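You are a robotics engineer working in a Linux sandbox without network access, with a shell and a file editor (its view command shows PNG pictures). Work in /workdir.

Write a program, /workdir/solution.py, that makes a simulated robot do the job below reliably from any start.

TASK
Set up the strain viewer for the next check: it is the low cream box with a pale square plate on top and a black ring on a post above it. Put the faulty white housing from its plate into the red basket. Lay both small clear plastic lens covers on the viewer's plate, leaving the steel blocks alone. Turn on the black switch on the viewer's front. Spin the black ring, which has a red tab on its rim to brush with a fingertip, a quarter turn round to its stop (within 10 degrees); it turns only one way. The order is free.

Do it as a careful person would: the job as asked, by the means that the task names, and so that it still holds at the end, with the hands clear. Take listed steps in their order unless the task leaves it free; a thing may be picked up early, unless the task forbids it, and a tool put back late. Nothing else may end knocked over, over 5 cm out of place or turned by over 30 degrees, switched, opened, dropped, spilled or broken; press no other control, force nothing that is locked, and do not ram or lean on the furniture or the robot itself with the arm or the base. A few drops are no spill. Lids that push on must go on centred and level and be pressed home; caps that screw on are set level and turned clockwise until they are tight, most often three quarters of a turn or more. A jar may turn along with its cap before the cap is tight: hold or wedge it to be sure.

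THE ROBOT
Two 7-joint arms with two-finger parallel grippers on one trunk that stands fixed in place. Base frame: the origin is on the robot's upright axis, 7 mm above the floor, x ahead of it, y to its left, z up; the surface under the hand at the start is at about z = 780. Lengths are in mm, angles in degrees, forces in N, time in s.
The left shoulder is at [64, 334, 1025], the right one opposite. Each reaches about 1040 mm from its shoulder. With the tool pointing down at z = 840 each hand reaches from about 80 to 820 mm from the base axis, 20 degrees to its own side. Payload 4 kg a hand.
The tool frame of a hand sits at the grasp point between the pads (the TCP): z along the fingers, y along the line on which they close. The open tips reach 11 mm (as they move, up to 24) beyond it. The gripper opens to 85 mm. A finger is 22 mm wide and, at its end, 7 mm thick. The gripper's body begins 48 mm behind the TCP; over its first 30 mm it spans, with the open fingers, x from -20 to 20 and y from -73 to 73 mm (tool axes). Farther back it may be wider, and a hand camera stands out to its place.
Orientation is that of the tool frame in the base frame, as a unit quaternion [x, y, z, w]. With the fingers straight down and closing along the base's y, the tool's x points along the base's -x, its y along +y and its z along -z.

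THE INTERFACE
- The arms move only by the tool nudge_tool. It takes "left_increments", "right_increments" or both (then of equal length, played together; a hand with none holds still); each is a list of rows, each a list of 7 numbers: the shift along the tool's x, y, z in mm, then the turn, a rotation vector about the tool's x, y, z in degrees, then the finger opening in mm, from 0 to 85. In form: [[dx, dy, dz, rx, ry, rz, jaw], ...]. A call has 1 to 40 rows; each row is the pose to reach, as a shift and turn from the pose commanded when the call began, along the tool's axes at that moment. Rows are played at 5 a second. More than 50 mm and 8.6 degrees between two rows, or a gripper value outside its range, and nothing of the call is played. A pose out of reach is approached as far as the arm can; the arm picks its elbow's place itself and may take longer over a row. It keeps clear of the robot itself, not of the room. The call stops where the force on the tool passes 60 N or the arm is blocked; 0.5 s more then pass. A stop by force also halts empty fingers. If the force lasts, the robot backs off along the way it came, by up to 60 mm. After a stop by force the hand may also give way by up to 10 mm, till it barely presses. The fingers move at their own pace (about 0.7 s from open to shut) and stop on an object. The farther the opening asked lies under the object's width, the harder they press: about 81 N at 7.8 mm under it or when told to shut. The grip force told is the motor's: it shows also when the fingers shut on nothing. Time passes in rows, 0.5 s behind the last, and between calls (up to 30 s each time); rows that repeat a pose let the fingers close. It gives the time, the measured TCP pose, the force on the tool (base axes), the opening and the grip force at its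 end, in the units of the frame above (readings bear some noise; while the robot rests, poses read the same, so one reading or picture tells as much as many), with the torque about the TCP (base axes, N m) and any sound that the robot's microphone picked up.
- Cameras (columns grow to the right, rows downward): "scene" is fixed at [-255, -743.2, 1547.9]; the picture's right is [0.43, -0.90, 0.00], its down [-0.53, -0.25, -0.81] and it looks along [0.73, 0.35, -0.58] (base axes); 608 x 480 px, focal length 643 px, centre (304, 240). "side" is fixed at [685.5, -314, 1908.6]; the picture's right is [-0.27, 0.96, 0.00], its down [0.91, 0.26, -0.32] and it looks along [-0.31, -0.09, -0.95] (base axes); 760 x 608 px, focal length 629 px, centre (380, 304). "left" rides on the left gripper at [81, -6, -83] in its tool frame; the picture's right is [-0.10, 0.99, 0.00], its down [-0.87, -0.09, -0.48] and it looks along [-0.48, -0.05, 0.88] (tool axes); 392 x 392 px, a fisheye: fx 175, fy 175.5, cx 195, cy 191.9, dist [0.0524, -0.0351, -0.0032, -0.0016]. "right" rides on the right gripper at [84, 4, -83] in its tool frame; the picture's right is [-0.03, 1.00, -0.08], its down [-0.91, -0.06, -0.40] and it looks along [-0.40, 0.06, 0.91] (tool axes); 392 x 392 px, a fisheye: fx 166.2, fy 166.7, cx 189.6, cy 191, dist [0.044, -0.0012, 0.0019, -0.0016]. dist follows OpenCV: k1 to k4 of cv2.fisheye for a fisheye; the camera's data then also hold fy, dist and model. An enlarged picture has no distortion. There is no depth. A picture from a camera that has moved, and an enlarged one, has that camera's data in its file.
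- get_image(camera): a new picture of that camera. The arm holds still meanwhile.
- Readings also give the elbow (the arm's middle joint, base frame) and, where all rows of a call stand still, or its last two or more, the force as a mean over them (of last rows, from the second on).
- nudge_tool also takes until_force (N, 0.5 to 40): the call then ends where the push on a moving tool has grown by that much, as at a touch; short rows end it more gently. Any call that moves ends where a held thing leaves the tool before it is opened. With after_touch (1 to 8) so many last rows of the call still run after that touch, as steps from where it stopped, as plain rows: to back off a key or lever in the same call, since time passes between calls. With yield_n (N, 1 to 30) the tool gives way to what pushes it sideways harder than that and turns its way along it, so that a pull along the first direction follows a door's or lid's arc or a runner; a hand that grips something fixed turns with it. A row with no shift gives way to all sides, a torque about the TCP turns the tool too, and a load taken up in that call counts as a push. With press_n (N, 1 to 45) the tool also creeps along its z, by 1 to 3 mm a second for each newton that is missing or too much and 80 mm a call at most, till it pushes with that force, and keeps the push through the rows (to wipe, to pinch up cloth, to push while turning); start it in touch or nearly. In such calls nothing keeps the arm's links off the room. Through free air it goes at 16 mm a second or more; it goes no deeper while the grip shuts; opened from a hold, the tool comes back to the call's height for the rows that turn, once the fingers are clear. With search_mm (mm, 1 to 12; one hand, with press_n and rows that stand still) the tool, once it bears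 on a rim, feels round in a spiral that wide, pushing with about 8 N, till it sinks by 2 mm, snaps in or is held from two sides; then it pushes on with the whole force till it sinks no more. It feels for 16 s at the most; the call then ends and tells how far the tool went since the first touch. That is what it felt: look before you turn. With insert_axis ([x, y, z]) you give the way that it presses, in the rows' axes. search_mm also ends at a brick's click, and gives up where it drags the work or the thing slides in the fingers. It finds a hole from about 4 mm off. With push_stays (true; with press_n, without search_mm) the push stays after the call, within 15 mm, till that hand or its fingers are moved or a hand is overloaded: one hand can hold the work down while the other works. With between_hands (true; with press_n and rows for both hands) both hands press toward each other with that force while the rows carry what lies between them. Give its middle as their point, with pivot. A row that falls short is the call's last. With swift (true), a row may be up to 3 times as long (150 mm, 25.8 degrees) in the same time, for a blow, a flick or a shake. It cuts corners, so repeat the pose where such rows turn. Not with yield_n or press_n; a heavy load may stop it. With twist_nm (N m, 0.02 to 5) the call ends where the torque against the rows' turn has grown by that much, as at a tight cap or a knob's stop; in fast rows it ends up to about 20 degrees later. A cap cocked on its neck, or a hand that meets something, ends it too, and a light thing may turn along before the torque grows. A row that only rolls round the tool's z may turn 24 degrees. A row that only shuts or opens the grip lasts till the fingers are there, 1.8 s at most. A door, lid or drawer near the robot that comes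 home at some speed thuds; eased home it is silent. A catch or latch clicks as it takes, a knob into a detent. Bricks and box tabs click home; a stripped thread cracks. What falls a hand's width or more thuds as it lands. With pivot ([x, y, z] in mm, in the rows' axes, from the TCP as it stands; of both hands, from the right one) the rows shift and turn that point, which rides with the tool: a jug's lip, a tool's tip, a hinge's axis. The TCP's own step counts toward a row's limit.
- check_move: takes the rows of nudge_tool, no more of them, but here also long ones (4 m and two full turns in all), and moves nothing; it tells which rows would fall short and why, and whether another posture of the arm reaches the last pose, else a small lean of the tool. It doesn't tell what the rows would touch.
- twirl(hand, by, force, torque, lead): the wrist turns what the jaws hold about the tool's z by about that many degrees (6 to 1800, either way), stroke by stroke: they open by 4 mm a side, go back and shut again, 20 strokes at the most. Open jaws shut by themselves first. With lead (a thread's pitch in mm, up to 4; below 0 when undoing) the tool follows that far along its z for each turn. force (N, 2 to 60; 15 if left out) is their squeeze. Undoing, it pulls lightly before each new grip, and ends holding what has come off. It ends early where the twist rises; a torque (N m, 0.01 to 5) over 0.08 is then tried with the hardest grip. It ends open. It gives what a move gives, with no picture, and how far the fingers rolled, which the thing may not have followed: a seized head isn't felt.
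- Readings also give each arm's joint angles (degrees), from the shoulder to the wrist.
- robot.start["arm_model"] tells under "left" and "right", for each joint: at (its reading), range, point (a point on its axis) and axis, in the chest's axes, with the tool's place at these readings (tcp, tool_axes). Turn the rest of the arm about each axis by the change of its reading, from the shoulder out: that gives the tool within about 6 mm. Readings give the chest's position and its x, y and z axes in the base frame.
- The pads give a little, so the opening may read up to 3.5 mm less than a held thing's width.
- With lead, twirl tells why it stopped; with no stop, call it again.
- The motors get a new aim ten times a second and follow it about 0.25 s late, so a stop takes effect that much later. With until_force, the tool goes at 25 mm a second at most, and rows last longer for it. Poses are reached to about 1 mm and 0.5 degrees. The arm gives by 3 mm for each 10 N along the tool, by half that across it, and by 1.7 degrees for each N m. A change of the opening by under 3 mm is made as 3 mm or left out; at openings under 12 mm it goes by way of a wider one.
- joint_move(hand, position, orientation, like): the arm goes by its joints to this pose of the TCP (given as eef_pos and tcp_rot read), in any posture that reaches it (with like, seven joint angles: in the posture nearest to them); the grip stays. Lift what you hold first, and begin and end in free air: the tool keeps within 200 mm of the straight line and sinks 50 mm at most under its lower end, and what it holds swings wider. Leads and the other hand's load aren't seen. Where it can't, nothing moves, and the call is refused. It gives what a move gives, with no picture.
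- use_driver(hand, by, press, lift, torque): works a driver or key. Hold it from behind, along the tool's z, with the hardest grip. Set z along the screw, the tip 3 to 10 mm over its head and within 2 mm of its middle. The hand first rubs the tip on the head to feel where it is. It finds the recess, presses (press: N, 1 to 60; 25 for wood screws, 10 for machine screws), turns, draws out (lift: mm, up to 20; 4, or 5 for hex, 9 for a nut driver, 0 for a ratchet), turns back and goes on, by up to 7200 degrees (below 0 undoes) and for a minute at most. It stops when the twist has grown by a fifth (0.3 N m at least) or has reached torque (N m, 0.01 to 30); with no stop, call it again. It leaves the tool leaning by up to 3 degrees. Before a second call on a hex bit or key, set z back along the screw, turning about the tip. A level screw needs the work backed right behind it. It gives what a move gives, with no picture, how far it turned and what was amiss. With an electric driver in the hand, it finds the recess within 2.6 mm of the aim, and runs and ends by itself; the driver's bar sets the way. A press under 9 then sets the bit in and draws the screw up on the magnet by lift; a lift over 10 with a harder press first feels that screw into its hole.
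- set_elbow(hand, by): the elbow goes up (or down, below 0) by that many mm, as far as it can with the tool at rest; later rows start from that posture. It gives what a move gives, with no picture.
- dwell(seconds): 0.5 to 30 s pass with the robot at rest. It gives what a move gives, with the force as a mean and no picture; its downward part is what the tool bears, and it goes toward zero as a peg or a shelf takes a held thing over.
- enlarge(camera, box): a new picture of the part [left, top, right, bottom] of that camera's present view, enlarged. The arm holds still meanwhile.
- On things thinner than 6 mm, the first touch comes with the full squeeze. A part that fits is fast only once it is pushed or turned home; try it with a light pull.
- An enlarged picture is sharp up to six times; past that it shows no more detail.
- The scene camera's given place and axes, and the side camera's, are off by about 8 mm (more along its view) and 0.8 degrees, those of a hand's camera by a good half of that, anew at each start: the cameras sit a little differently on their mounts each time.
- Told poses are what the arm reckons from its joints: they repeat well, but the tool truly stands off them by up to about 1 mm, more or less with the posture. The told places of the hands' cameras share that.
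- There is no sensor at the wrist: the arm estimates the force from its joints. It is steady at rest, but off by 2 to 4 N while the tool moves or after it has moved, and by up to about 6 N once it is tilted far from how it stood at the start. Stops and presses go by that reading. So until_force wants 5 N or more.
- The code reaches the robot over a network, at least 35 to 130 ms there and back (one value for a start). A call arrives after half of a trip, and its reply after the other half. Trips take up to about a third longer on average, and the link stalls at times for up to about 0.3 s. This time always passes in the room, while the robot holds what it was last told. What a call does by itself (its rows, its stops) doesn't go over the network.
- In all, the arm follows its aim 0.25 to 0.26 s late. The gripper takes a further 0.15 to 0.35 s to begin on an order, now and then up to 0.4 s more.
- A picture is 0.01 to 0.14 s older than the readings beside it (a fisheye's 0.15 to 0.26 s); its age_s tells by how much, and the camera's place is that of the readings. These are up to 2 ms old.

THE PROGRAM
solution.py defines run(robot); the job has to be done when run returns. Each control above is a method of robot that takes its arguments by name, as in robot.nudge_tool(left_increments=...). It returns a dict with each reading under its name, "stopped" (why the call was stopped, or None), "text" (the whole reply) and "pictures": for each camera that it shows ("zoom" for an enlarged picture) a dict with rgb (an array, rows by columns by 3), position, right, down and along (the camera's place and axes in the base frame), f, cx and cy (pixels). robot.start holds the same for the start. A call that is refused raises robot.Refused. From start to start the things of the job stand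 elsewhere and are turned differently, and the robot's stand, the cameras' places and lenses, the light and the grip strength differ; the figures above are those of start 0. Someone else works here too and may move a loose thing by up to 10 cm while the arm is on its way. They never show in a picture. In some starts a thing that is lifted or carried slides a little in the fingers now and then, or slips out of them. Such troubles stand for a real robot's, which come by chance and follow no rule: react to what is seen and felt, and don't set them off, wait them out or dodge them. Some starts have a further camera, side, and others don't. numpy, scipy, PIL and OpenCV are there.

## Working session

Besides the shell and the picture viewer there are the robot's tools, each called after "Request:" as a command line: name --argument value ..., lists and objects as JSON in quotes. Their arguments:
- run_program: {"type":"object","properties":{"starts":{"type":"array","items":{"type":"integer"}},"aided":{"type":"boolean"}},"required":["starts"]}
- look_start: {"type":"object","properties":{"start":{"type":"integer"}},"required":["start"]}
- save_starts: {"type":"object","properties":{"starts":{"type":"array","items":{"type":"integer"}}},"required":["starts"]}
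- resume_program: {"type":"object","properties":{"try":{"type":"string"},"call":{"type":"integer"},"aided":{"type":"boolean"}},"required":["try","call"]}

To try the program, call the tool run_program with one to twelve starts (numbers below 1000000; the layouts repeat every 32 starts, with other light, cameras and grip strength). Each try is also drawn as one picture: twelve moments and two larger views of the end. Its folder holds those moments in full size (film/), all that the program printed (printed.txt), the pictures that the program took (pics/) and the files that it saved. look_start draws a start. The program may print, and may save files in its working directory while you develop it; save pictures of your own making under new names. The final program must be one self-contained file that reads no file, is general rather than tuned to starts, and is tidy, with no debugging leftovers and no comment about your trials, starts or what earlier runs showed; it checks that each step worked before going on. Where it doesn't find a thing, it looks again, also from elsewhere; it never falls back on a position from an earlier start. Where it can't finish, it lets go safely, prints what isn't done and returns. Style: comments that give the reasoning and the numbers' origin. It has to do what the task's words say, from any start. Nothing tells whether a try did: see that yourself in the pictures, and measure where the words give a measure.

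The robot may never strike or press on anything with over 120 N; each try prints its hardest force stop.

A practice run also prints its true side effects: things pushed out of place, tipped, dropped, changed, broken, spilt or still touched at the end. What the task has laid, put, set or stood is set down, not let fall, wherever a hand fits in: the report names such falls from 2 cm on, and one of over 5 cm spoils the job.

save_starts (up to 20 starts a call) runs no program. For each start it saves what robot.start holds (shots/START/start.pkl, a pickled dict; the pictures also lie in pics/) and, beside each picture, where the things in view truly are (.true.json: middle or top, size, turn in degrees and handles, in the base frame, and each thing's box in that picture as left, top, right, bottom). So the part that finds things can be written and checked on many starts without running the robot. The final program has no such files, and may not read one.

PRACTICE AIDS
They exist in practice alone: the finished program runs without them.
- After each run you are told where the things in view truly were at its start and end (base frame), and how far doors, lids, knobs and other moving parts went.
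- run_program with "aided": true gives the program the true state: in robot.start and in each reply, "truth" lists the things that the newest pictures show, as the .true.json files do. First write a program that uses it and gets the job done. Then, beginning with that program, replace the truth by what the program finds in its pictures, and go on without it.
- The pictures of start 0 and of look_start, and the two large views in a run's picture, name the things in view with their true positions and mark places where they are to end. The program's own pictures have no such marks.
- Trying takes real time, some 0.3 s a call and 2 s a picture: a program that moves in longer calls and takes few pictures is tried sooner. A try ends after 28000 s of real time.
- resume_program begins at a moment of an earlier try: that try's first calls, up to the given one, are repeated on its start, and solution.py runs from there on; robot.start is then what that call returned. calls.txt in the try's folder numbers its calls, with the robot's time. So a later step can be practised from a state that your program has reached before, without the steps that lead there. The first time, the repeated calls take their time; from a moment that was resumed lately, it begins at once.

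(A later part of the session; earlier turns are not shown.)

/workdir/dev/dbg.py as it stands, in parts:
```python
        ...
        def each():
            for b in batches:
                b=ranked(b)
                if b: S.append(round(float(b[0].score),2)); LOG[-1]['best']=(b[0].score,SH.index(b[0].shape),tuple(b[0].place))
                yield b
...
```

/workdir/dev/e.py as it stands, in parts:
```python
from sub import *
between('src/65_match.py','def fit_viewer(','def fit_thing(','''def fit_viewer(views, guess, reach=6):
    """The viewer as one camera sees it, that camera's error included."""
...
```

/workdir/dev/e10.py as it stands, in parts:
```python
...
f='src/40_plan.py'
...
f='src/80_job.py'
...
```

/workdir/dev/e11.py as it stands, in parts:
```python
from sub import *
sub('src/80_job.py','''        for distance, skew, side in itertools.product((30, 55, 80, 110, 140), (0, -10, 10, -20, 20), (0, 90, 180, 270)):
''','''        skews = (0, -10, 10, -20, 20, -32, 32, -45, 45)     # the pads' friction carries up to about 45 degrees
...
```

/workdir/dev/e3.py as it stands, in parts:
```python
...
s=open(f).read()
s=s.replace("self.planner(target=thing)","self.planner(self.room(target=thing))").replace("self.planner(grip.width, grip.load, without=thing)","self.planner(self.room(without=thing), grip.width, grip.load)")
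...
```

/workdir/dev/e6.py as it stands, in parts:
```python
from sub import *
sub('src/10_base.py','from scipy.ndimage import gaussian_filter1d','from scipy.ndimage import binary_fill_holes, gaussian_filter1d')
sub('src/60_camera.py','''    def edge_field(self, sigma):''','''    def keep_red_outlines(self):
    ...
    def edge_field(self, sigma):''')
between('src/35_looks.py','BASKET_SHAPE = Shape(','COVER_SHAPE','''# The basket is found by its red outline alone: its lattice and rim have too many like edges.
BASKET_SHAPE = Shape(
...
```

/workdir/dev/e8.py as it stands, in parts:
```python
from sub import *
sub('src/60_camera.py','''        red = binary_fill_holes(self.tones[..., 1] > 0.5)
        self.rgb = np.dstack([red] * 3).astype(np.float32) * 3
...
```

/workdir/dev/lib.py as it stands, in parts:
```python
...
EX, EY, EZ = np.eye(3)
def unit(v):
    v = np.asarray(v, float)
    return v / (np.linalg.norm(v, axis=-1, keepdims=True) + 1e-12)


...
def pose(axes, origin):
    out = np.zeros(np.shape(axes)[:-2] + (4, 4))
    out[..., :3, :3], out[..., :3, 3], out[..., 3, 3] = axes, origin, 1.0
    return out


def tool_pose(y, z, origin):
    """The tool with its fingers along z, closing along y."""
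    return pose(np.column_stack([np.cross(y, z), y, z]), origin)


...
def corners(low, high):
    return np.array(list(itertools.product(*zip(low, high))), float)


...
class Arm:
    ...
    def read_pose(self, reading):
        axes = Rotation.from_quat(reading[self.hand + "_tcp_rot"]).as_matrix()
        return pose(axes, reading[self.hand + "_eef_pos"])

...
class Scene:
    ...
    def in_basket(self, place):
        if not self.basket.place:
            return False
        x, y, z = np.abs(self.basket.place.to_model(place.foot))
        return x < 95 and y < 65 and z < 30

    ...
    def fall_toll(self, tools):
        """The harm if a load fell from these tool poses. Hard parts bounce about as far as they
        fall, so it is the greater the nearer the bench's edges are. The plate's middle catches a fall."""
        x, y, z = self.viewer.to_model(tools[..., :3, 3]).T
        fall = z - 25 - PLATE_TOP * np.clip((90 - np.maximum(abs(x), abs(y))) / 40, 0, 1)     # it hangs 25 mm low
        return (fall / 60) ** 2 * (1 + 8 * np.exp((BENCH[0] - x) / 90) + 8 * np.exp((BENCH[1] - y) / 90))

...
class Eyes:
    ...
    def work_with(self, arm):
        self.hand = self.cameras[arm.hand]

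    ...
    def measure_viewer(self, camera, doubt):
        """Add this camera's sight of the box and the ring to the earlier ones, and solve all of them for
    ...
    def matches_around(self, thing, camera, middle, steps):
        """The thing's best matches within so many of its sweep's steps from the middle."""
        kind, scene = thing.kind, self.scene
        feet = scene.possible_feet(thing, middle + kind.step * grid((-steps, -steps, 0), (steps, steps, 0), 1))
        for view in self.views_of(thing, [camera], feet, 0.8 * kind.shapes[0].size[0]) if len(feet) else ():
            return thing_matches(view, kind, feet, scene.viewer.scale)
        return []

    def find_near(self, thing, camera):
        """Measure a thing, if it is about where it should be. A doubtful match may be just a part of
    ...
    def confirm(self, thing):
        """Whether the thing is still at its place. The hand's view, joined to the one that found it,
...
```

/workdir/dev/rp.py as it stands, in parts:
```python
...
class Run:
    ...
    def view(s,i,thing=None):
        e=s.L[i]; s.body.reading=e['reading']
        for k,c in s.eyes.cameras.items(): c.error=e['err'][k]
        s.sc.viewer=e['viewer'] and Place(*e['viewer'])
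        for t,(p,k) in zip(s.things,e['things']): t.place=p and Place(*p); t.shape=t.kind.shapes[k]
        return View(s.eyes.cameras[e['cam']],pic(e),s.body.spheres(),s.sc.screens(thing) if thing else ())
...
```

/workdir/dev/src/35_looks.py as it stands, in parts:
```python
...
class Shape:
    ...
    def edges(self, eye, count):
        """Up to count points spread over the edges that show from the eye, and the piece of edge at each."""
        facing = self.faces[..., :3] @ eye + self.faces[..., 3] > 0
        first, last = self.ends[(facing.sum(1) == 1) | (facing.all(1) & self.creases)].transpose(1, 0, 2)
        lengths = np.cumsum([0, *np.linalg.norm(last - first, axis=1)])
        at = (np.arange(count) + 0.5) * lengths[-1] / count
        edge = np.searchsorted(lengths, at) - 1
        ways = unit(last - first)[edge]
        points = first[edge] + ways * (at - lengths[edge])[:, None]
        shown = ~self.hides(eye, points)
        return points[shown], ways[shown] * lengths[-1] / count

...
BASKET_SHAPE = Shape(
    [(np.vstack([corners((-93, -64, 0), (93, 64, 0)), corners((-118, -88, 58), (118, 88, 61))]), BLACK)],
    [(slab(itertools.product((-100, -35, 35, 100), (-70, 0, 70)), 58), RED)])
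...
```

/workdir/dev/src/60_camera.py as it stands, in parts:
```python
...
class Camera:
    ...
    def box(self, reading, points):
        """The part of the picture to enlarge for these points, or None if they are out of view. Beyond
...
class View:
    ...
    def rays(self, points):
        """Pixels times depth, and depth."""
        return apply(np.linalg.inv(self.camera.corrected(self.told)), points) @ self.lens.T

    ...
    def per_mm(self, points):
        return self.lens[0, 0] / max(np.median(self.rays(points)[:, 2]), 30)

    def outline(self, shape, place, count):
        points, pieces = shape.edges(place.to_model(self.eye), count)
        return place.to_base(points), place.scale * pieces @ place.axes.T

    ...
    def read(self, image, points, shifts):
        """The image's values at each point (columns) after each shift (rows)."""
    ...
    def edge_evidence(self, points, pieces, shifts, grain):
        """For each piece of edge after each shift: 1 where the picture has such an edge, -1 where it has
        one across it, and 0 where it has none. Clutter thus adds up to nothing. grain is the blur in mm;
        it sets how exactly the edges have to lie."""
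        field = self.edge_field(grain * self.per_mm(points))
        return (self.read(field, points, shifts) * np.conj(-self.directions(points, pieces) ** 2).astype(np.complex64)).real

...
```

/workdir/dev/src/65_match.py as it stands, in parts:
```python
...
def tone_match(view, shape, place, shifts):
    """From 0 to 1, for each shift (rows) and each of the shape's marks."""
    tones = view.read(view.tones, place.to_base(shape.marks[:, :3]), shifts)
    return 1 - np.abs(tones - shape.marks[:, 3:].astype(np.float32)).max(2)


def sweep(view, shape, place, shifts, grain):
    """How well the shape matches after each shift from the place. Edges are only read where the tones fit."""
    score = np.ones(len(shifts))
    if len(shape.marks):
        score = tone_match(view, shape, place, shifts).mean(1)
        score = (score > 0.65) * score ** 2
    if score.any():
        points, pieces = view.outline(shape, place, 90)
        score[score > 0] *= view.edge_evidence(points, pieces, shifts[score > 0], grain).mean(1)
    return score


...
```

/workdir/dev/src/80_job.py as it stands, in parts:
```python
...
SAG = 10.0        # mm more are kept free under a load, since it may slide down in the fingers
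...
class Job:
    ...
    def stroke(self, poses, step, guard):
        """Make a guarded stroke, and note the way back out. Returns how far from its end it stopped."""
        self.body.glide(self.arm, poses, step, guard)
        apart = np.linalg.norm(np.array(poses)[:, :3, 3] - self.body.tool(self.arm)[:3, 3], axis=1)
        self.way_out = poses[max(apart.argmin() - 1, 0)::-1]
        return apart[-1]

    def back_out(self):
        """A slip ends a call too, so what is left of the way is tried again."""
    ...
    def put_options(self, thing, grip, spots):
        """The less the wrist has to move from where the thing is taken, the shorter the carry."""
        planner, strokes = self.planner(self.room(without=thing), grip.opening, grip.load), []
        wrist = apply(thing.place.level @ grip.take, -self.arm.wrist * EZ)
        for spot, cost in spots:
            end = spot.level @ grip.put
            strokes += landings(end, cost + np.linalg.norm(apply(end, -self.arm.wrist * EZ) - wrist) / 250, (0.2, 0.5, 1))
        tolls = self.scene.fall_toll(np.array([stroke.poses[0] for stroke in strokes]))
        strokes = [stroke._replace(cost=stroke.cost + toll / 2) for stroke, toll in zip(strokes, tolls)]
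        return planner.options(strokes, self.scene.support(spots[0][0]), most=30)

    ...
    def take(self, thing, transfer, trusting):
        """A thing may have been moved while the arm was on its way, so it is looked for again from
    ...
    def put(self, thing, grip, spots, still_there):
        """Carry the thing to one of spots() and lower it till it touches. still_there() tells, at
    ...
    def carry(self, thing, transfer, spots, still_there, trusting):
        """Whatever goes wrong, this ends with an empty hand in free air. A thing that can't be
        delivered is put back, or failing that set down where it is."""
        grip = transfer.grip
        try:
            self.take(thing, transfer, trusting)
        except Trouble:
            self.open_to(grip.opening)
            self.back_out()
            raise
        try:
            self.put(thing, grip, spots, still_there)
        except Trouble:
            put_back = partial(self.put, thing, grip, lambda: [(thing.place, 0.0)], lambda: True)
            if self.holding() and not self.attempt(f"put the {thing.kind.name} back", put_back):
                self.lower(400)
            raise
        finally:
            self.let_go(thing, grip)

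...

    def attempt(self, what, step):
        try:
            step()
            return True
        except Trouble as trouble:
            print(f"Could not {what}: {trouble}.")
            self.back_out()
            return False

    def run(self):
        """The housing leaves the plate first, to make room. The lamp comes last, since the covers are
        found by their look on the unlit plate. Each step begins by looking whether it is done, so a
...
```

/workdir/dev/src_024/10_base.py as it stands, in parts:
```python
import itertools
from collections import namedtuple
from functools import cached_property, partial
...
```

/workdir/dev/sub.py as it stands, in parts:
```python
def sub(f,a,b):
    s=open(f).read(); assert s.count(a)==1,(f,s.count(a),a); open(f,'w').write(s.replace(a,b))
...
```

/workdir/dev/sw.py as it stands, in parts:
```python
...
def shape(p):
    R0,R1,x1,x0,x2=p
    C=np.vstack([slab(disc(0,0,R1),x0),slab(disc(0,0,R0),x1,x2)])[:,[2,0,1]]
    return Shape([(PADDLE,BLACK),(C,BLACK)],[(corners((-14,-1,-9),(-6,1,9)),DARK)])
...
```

```bash
cd /workdir/dev && cp -r src src_029 && cat sub.py build.sh && cat fake.py st.py && cat rp.py
```

```text
def sub(f,a,b):
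    s=open(f).read(); assert s.count(a)==1,(f,s.count(a),a); open(f,'w').write(s.replace(a,b))
def between(f,a,b,new):
    s=open(f).read(); i=s.index(a); j=s.index(b,i) if b else len(s); open(f,'w').write(s[:i]+new+s[j:])
#!/bin/bash
cd /workdir/dev; cat src/*.py > lib.py; cat lib.py "$@" > ../solution.py
"""kinematic stand-in for the robot and the eyes, to test the planning offline"""
import sys,copy,time
from truths import truth,start
exec(open('lib.py').read())
class Fake:
    class Refused(Exception): pass
    def __init__(s,n):
        s.start=start(n); s.T=truth(n); s.arms={h:Arm(h,s.start) for h in('left','right')}
        s.q={h:a.read_joints(s.start) for h,a in s.arms.items()}; s.w=dict(left=85,right=85); s.t=0; s.held=None
    def reply(s):
        r=dict(stopped=None,text='',time=round(s.t))
        for h,a in s.arms.items():
            P=a.forward(s.q[h])[0][0]; r.update({h+'_eef_pos':P[:3,3],h+'_tcp_rot':Rotation.from_matrix(P[:3,:3]).as_quat(),h+'_joint angles':np.degrees(s.q[h]),h+'_width':s.w[h],h+'_ft_force':[0,0,0]})
        return r
    def joint_move(s,hand,position,orientation,like):
        s.t+=.8+np.abs(np.degrees(s.q[hand])-like).max()/20; s.q[hand]=np.radians(like); return s.reply()
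    def nudge_tool(s,until_force=None,**k):
        (key,rows),=k.items(); h=key.split('_')[0]; a=s.arms[h]; P=a.forward(s.q[h])[0][0]; s.t+=.5+.2*len(rows)
        for r in rows:
            G=P@pose(Rotation.from_rotvec(r[3:6],degrees=True).as_matrix(),r[:3]); q,ok=a.follow(s.q[h][None],G[None]); s.q[h]=q[0]
            if not ok[0] or a.slack(q)[0]<0: print('  FAKE: out of reach')
        s.w[h]=r[6]; return s.reply()
class FakeEyes:
    hand=fixed=None
    def __init__(s,R,body):
        s.body=body; s.scene=c=Scene(); T=R.T; k=T['reject basket']['size'][0]/236; st=T['strain viewer stage']
        c.viewer=Place(*st['top'][:2],st['top'][2]-92*k,st['yaw']+90,k); s.sw=s.ri=0
        for t,n in {c.housing:'faulty housing',c.basket:'reject basket',c.covers[0]:'sample lens cover',c.covers[1]:'dull lens cover'}.items():
            d=T[n]; t.place=Place(*d['centre'][:2],d['foot_top_z'][0],d['yaw'],k); t.shape=t.kind.shapes[int(d['tilt']>90)]
    def work_with(s,arm): s.arm=arm
    def __getattr__(s,n): return lambda *a:True
    def switch_turn(s): return s.sw if faces_switch(s.scene.viewer,(s.body.tool(s.arm)@s.arm.camera)[:3,3]) else None
    def ring_turn(s): s.scene.ring_turn=s.ri; return s.ri
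def fake_run(n,seed=None):
    R=Fake(n); body=Body(R); eyes=FakeEyes(R,body); job=Job(body,eyes); sc=eyes.scene; notes=[]
    if seed is not None:
        rg=np.random.default_rng(seed+100*n); sc.doubt=0
        for t in (sc.housing,*sc.covers):
            if seed>=10: t.shape=t.kind.shapes[-1]
            for _ in range(50):
                p=sc.resting(t,t.place.moved(rg.uniform(30,100)*heading(rg.uniform(0,360)))._replace(yaw=rg.uniform(-180,180)))
                if sc.is_free(t,p,8): t.place=p; break
        sc.doubt=60
    job.holding=lambda: R.held is not None
    sj=body.set_jaw
    def set_jaw(arm,o):
        R.held=1 if job.way_out and o<body.jaw[arm] and o>0 else None
        return sj(arm,o)
    body.set_jaw=set_jaw
    where=[(*np.round(sc.viewer.to_model(t.place.foot)[:2]).astype(int).tolist(),round(t.place.yaw-sc.viewer.yaw)) for t in (sc.housing,*sc.covers)]
    wc=job.work_control
    def work(read,strokes,opening,touch):
        def st(a,b):
            setattr(eyes,'sw' if opening else 'ri',90); return strokes(a,b)
        return wc(read,st,opening,touch)
    job.work_control=work
    pt=job.plan_transfer
    def plan(t,spots):
        r=pt(t,spots); notes.append(t.kind.name[0]+(f'{r.cost:.0f}' if r else '-')); return r
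    job.plan_transfer=plan
    t0=time.time(); job.run(); print('  LAYOUT',n,seed,where,*notes,'sim',round(R.t),'cpu',round(time.time()-t0),flush=True)
if __name__=='__main__':
    for a in sys.argv[1:]:
        fake_run(*map(int,a.split(':')))
"""offline stress test: can the planner get one thing from an odd place to its goal?  st.py mode first last [seed]"""
import sys,time,io,contextlib
src=open('fake.py').read().split("def fake_run")[0]; exec(src)
def setup(n):
    R=Fake(n); body=Body(R); eyes=FakeEyes(R,body); job=Job(body,eyes); sc=eyes.scene; sc.doubt=0
    job.arm,job.idle=sorted(body.arms,key=lambda a:np.linalg.norm(a.shoulder-sc.viewer.foot)); eyes.work_with(job.arm)
    job.park_idle_arm(); return job
def case(job,mode,k,rg):
    sc=job.scene; t=(sc.housing,*sc.covers)[k]
    if k: sc.housing.place=sc.basket_spots()[48][0]
    if mode=='same':
        t.place=t.place.moved([*rg.normal(0,1,2),0])._replace(yaw=t.place.yaw+rg.normal(0,1)); return t
    for _ in range(300):
        if mode=='move': p=t.place.moved(rg.uniform(45,100)*heading(rg.uniform(0,360)))
        elif mode=='near':
            t.shape=t.kind.shapes[rg.choice([0,0,1,2] if k==0 else [0,1])]; a=(rg.uniform(60,170),rg.uniform(150,320),rg.uniform(-20,100))[k]
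            p=t.place._replace(yaw=rg.uniform(-180,180)); p=p.moved(sc.viewer.to_base(rg.uniform(120,250)*heading(a))-p.foot)
        else:
            t.shape=t.kind.shapes[rg.choice([0,0,1,2] if k==0 else [0,1])] if mode=='fall' else t.kind.shapes[-1-rg.integers(2)]
            p=t.place._replace(yaw=rg.uniform(-180,180)); p=p.moved(sc.viewer.to_base([rg.uniform(-215,280),rg.uniform(-250,300),0])-p.foot)
        q=sc.resting(t,p)
        if mode=='move' and abs(q.z-p.z)>5: continue
        if sc.is_free(t,q,2) and not sc.in_basket(q): t.place=q; break
    return t
def solve(job,t,spots):
    sc=job.scene; notes=''
    for _ in range(5):
        if job.plan_transfer(t,spots): return notes+'T'
        op=sc.open_spots(t)
        if tr:=job.plan_transfer(t,op):
            o=job.put_options(t,tr.grip,op)[0]; f=o.stroke.poses[-1]@np.linalg.inv(tr.grip.put)
            t.place=sc.resting(t,Place(*f[:3,3],np.degrees(np.arctan2(f[1,0],f[0,0])),t.place.scale)); t.shape=tr.grip.laid; notes+='r'; continue
        try: t.place=job.plan_push(t)[1]; notes+='p'
        except Trouble: return notes+'X'
    return notes+'X'
def build(mode,n,k,seed):
    job=setup(n); t=case(job,mode,k,np.random.default_rng([n,k,seed])); return job,t,(job.scene.plate_spots() if k else job.scene.basket_spots())
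if __name__=='__main__':
    mode=sys.argv[1]; seed=int(sys.argv[4]) if len(sys.argv)>4 else 0
    for n in range(int(sys.argv[2]),int(sys.argv[3])):
        for k in range(3):
            job,t,spots=build(mode,n,k,seed); sc=job.scene
            w=(*np.round(sc.viewer.to_model(t.place.foot)).astype(int).tolist(),round(t.place.yaw-sc.viewer.yaw)%360,t.kind.shapes.index(t.shape)); d=np.linalg.norm((t.place.foot-job.arm.shoulder)[:2])
            t0=time.time(); r=solve(job,t,spots); print(mode,n,k,seed,r,w,'reach',round(d),'cpu',round(time.time()-t0),flush=True)
"""replay helpers for logs of the camera-driven program"""
from vt import *
SH=[*HOUSING.shapes,*COVER.shapes,BASKET_SHAPE,VIEWER_SHAPE,TAB_SHAPE,SWITCH_SHAPE]
class Run:
    def __init__(s,run):
        d=glob.glob(f'/workdir/runs/{run}')[0]; D=pickle.load(open(d+'/log.pkl','rb')); s.L=D['log']; s.start=D['start']; s.name=run
        F=sorted(glob.glob(d+'/pics/*_zoom.png'),key=lambda f:int(f.split('/')[-1].split('_')[0]))
        for e,f in zip(s.L,F): e['file']=f
        s.body=Body(s); s.eyes=Eyes(s.body); s.sc=s.eyes.scene; s.sc.doubt=0; s.things=[s.sc.basket,s.sc.housing,*s.sc.covers]
    def view(s,i,thing=None):
        e=s.L[i]; s.body.reading=e['reading']
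        for k,c in s.eyes.cameras.items(): c.error=e['err'][k]
        s.sc.viewer=e['viewer'] and Place(*e['viewer'])
        for t,(p,k) in zip(s.things,e['things']): t.place=p and Place(*p); t.shape=t.kind.shapes[k]
        return View(s.eyes.cameras[e['cam']],pic(e),s.body.spheres(),s.sc.screens(thing) if thing else ())
    def show(s,i,size=380):
        v=s.view(i); b=s.L[i].get('best')
        return draw(v,[(SH[b[1]],Place(*b[2]))] if b else [],size,f'{s.name[9:]}/{i} {b[0] if b else 0:.2f}')
if __name__=='__main__':
    I=[]
    for a in sys.argv[1:]:
        run,idx=a.split(':'); r=Run(run); I+=[r.show(int(i)) for i in idx.split(',')]
    mont(I,'m1.png',4)
```

```bash
cd /workdir/dev && cat > e1.py <<'EOF'
from sub import *
sub('src/35_looks.py','''        """Up to count points spread over the edges that show from the eye, and the piece of edge at each."""
        facing = self.faces[..., :3] @ eye + self.faces[..., 3] > 0
''','''        """Up to count points spread over the edges that show from the eye, and the piece of edge at each."""
        facing = self.faces[..., :3] @ eye + self.faces[..., 3] > 0
        if not facing.any():     # the eye is inside, as a hand's camera may be in the basket
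            return np.zeros((2, 0, 3))
''')
sub('src/60_camera.py','''        return self.lens[0, 0] / max(np.median(self.rays(points)[:, 2]), 30)
''','''        depth = np.median(self.rays(points)[:, 2]) if len(points) else 0
        return self.lens[0, 0] / max(depth, 30)
''')
sub('src/65_match.py','''    score = np.ones(len(shifts))
    if len(shape.marks):
        score = tone_match(view, shape, place, shifts).mean(1)
        score = (score > 0.65) * score ** 2
    if score.any():
        points, pieces = view.outline(shape, place, 90)
        score[score > 0] *= view.edge_evidence(points, pieces, shifts[score > 0], grain).mean(1)
''','''    score = np.ones(len(shifts))
    if len(shape.marks):
        score = tone_match(view, shape, place, shifts).mean(1)
        score = (score > 0.65) * score ** 2
    if score.any():
        points, pieces = view.outline(shape, place, 90)
        score[score > 0] *= view.edge_evidence(points, pieces, shifts[score > 0], grain).mean(1) if len(points) else 0
''')
sub('src/80_job.py','''        """The less the wrist has to move from where the thing is taken, the shorter the carry."""
''','''        """The less the wrist has to move from where the thing is taken, the shorter the carry.
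        The basket may be moved meanwhile, so a stroke into it has to begin above its rim."""
''')
sub('src/80_job.py','''        tolls = self.scene.fall_toll(np.array([stroke.poses[0] for stroke in strokes]))
''','''        if self.scene.in_basket(spots[0][0]):
            strokes = [s for s in strokes if s.poses[0][2, 3] - s.poses[-1][2, 3] > BASKET_SHAPE.size[2] + SAG]
        tolls = self.scene.fall_toll(np.array([stroke.poses[0] for stroke in strokes]))
''')
sub('src/80_job.py','''            self.take(thing, transfer, trusting)
        except Trouble:
''','''            self.take(thing, transfer, trusting)
        except Exception:
''')
sub('src/80_job.py','''            self.put(thing, grip, spots, still_there)
        except Trouble:
''','''            self.put(thing, grip, spots, still_there)
        except Exception:
''')
sub('src/80_job.py','''    def attempt(self, what, step):
        try:
            step()
            return True
        except Trouble as trouble:
            print(f"Could not {what}: {trouble}.")
            self.back_out()
            return False
''','''    def attempt(self, what, step):
        """Returns whether the step worked. An unforeseen error ends only this step, like any trouble."""
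        try:
            step()
            return True
        except Exception as trouble:
            print(f"Could not {what}: {trouble}.")
            with contextlib.suppress(Trouble):
                self.back_out()
            return False
''')
sub('src/10_base.py','import itertools\n','import contextlib\nimport itertools\n') if 'import itertools' in open('src/10_base.py').read() else sub('src/00_head.py','import itertools\n','import contextlib\nimport itertools\n')
EOF
python3 e1.py && git diff --no-index --stat src_029 src | tail -8; grep -n "per_mm" src/*.py
```

```text
src/60_camera.py:75:    def per_mm(self, points):
src/60_camera.py:91:                width = int(2 * self.per_mm(ends[:, 0])) + 2
src/60_camera.py:153:        field = self.edge_field(grain * self.per_mm(points))
src/60_camera.py:159:        pixels, per_mm = self.pixels(points), self.per_mm(points)
src/60_camera.py:162:        reach = max(reach * per_mm, 2)
src/60_camera.py:175:        return pixels + across * offset[:, None], across / per_mm, merit[best] > 0
src/65_match.py:72:    spots = view.pixels(points[shown]) @ [1, 1j] / view.per_mm(points)bash: git: command not found
```

```bash
cd /workdir/dev && cat > e2.py <<'EOF'
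from sub import *
sub('src/60_camera.py','''        depth = np.median(self.rays(points)[:, 2]) if len(points) else 0
        return self.lens[0, 0] / max(depth, 30)
''','''        return self.lens[0, 0] / max(np.median(self.rays(points)[:, 2]), 30)
''')
EOF
python3 e2.py && ./build.sh dbg.py && cat > fz.py <<'EOF'
"""fuzz the eyes with odd camera poses and pictures"""
import sys,traceback,warnings,time,collections
from rp import *
warnings.simplefilter('error')
r=Run('029_start228'); rg=np.random.default_rng(int(sys.argv[1])); last=len(r.L)-1
files=[e['file'] for e in r.L if 'file' in e]
def enlarge(camera,box):
    c=r.eyes.cameras[camera]; told=c.arm.read_pose(r.body.reading)@c.arm.camera if c.arm else c.told
    assert 0<=box[0]<box[2]<=c.size[0] and 0<=box[1]<box[3]<=c.size[1],box
    p=(corners(box[:2],box[2:])-c.centre)/c.focal
    if c.arm: a=np.linalg.norm(p,axis=1,keepdims=True); p=unit(p)*np.tan(np.minimum(a,1.3))
    lo,hi=p.min(0),p.max(0); f=(c.size/(hi-lo)).min(); size=np.maximum((f*(hi-lo)).astype(int),16)
    k=rg.integers(6)
    rgb=cv2.resize(cv2.imread(files[rg.integers(len(files))])[...,::-1],tuple(size.tolist())) if k>2 else np.full((*size[::-1],3),[(0,0,0),(255,255,255),(200,20,20)][k],np.uint8)
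    return dict(rgb=rgb,position=told[:3,3],right=told[:3,0],down=told[:3,1],along=told[:3,2],f=f,cx=-lo[0]*f,cy=-lo[1]*f)
r.body.enlarge=enlarge; t0=time.time(); seen=collections.Counter(); n=0
while time.time()-t0<float(sys.argv[2]):
    r.view(last); arm=r.body.arms[rg.integers(2)]; r.eyes.work_with(arm); r.eyes.viewer_sightings=[]
    for t in r.things: t.views=()
    t=r.things[rg.integers(4)]; c=(t.place or r.sc.viewer).foot
    eye=c+rg.normal(0,1,3)*rg.choice([10,40,150,400])+rg.choice([0,30,100,300])*EZ
    R=Rotation.random(random_state=rg.integers(1e9)).as_matrix()
    if rg.random()<.6: z=unit(c-eye+rg.normal(0,20,3)); R=tool_pose(unit(np.cross(z,rg.normal(0,1,3))),z,eye)[:3,:3]
    tool=pose(R,eye)@np.linalg.inv(arm.camera)
    r.body.reading={**r.body.reading,arm.hand+'_eef_pos':tool[:3,3],arm.hand+'_tcp_rot':Rotation.from_matrix(tool[:3,:3]).as_quat()}
    e=r.eyes; n+=1
    calls=dict(confirm=lambda:t.place and e.confirm(t),near=lambda:t.place and e.find_near(t,e.hand),viewer=lambda:e.measure_viewer(e.hand,10),switch=e.switch_turn,ring=e.ring_turn,sq=lambda:e.matches_around(t,e.hand,c+[*rg.normal(0,200,2),0],35))
    for name in rg.permutation(list(calls))[:3]:
        try: calls[name]()
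        except Exception as x:
            tb=traceback.extract_tb(x.__traceback__); key=(name,repr(x)[:80],[f'{f.name}:{f.lineno}' for f in tb][-4:].__str__())
            if not seen[key]: print(key,t.kind.name,np.round(eye-c),flush=True)
            seen[key]+=1
print(n,'cases',sum(seen.values()),'errors')
EOF
export OMP_NUM_THREADS=1 OPENBLAS_NUM_THREADS=1; (python3 fz.py 1 300 > fz1.txt 2>&1 & python3 fz.py 2 300 > fz2.txt 2>&1; wait); cat fz1.txt fz2.txt
```

```text
Exception ignored in: <_io.FileIO name='/workdir/runs/029_start228/log.pkl' mode='rb' closefd=True>
Traceback (most recent call last):
  File "/workdir/dev/rp.py", line 6, in __init__
    d=glob.glob(f'/workdir/runs/{run}')[0]; D=pickle.load(open(d+'/log.pkl','rb')); s.L=D['log']; s.start=D['start']; s.name=run
ResourceWarning: unclosed file <_io.BufferedReader name='/workdir/runs/029_start228/log.pkl'>
(np.str_('viewer'), "RuntimeWarning('Mean of empty slice.')", "['_ureduce:3914', '_median:4073', 'mean:3860', '_mean:124']") housing [10. 21. -6.]
347 cases 5 errors
Exception ignored in: <_io.FileIO name='/workdir/runs/029_start228/log.pkl' mode='rb' closefd=True>
Traceback (most recent call last):
  File "/workdir/dev/rp.py", line 6, in __init__
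    d=glob.glob(f'/workdir/runs/{run}')[0]; D=pickle.load(open(d+'/log.pkl','rb')); s.L=D['log']; s.start=D['start']; s.name=run
ResourceWarning: unclosed file <_io.BufferedReader name='/workdir/runs/029_start228/log.pkl'>
(np.str_('viewer'), "RuntimeWarning('Mean of empty slice.')", "['_ureduce:3914', '_median:4073', 'mean:3860', '_mean:124']") lens cover [-267. -220.   87.]
320 cases 4 errors
```

```bash
cd /workdir/dev && diff -r src_029 src; ./build.sh dbg.py; python3 -c "import ast;ast.parse(open('../solution.py').read())"; ls ../runs | tail -3
```

```text
diff -r src_029/10_base.py src/10_base.py
0a1
> import contextlib
diff -r src_029/35_looks.py src/35_looks.py
41a42,43
>         if not facing.any():     # the eye is inside, as a hand's camera may be in the basket
>             return np.zeros((2, 0, 3))
diff -r src_029/65_match.py src/65_match.py
32c32
<         score[score > 0] *= view.edge_evidence(points, pieces, shifts[score > 0], grain).mean(1)
---
>         score[score > 0] *= view.edge_evidence(points, pieces, shifts[score > 0], grain).mean(1) if len(points) else 0
diff -r src_029/80_job.py src/80_job.py
201c201,202
<         """The less the wrist has to move from where the thing is taken, the shorter the carry."""
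---
>         """The less the wrist has to move from where the thing is taken, the shorter the carry.
>         The basket may be moved meanwhile, so a stroke into it has to begin above its rim."""
206a208,209
>         if self.scene.in_basket(spots[0][0]):
>             strokes = [s for s in strokes if s.poses[0][2, 3] - s.poses[-1][2, 3] > BASKET_SHAPE.size[2] + SAG]
295c298
<         except Trouble:
---
>         except Exception:
301c304
<         except Trouble:
---
>         except Exception:
466a470
>         """Returns whether the step worked. An unforeseen error ends only this step, like any trouble."""
470c474
<         except Trouble as trouble:
---
>         except Exception as trouble:
472c476,477
<             self.back_out()
---
>             with contextlib.suppress(Trouble):
>                 self.back_out()
029_start230
029_start231
029_start239
```

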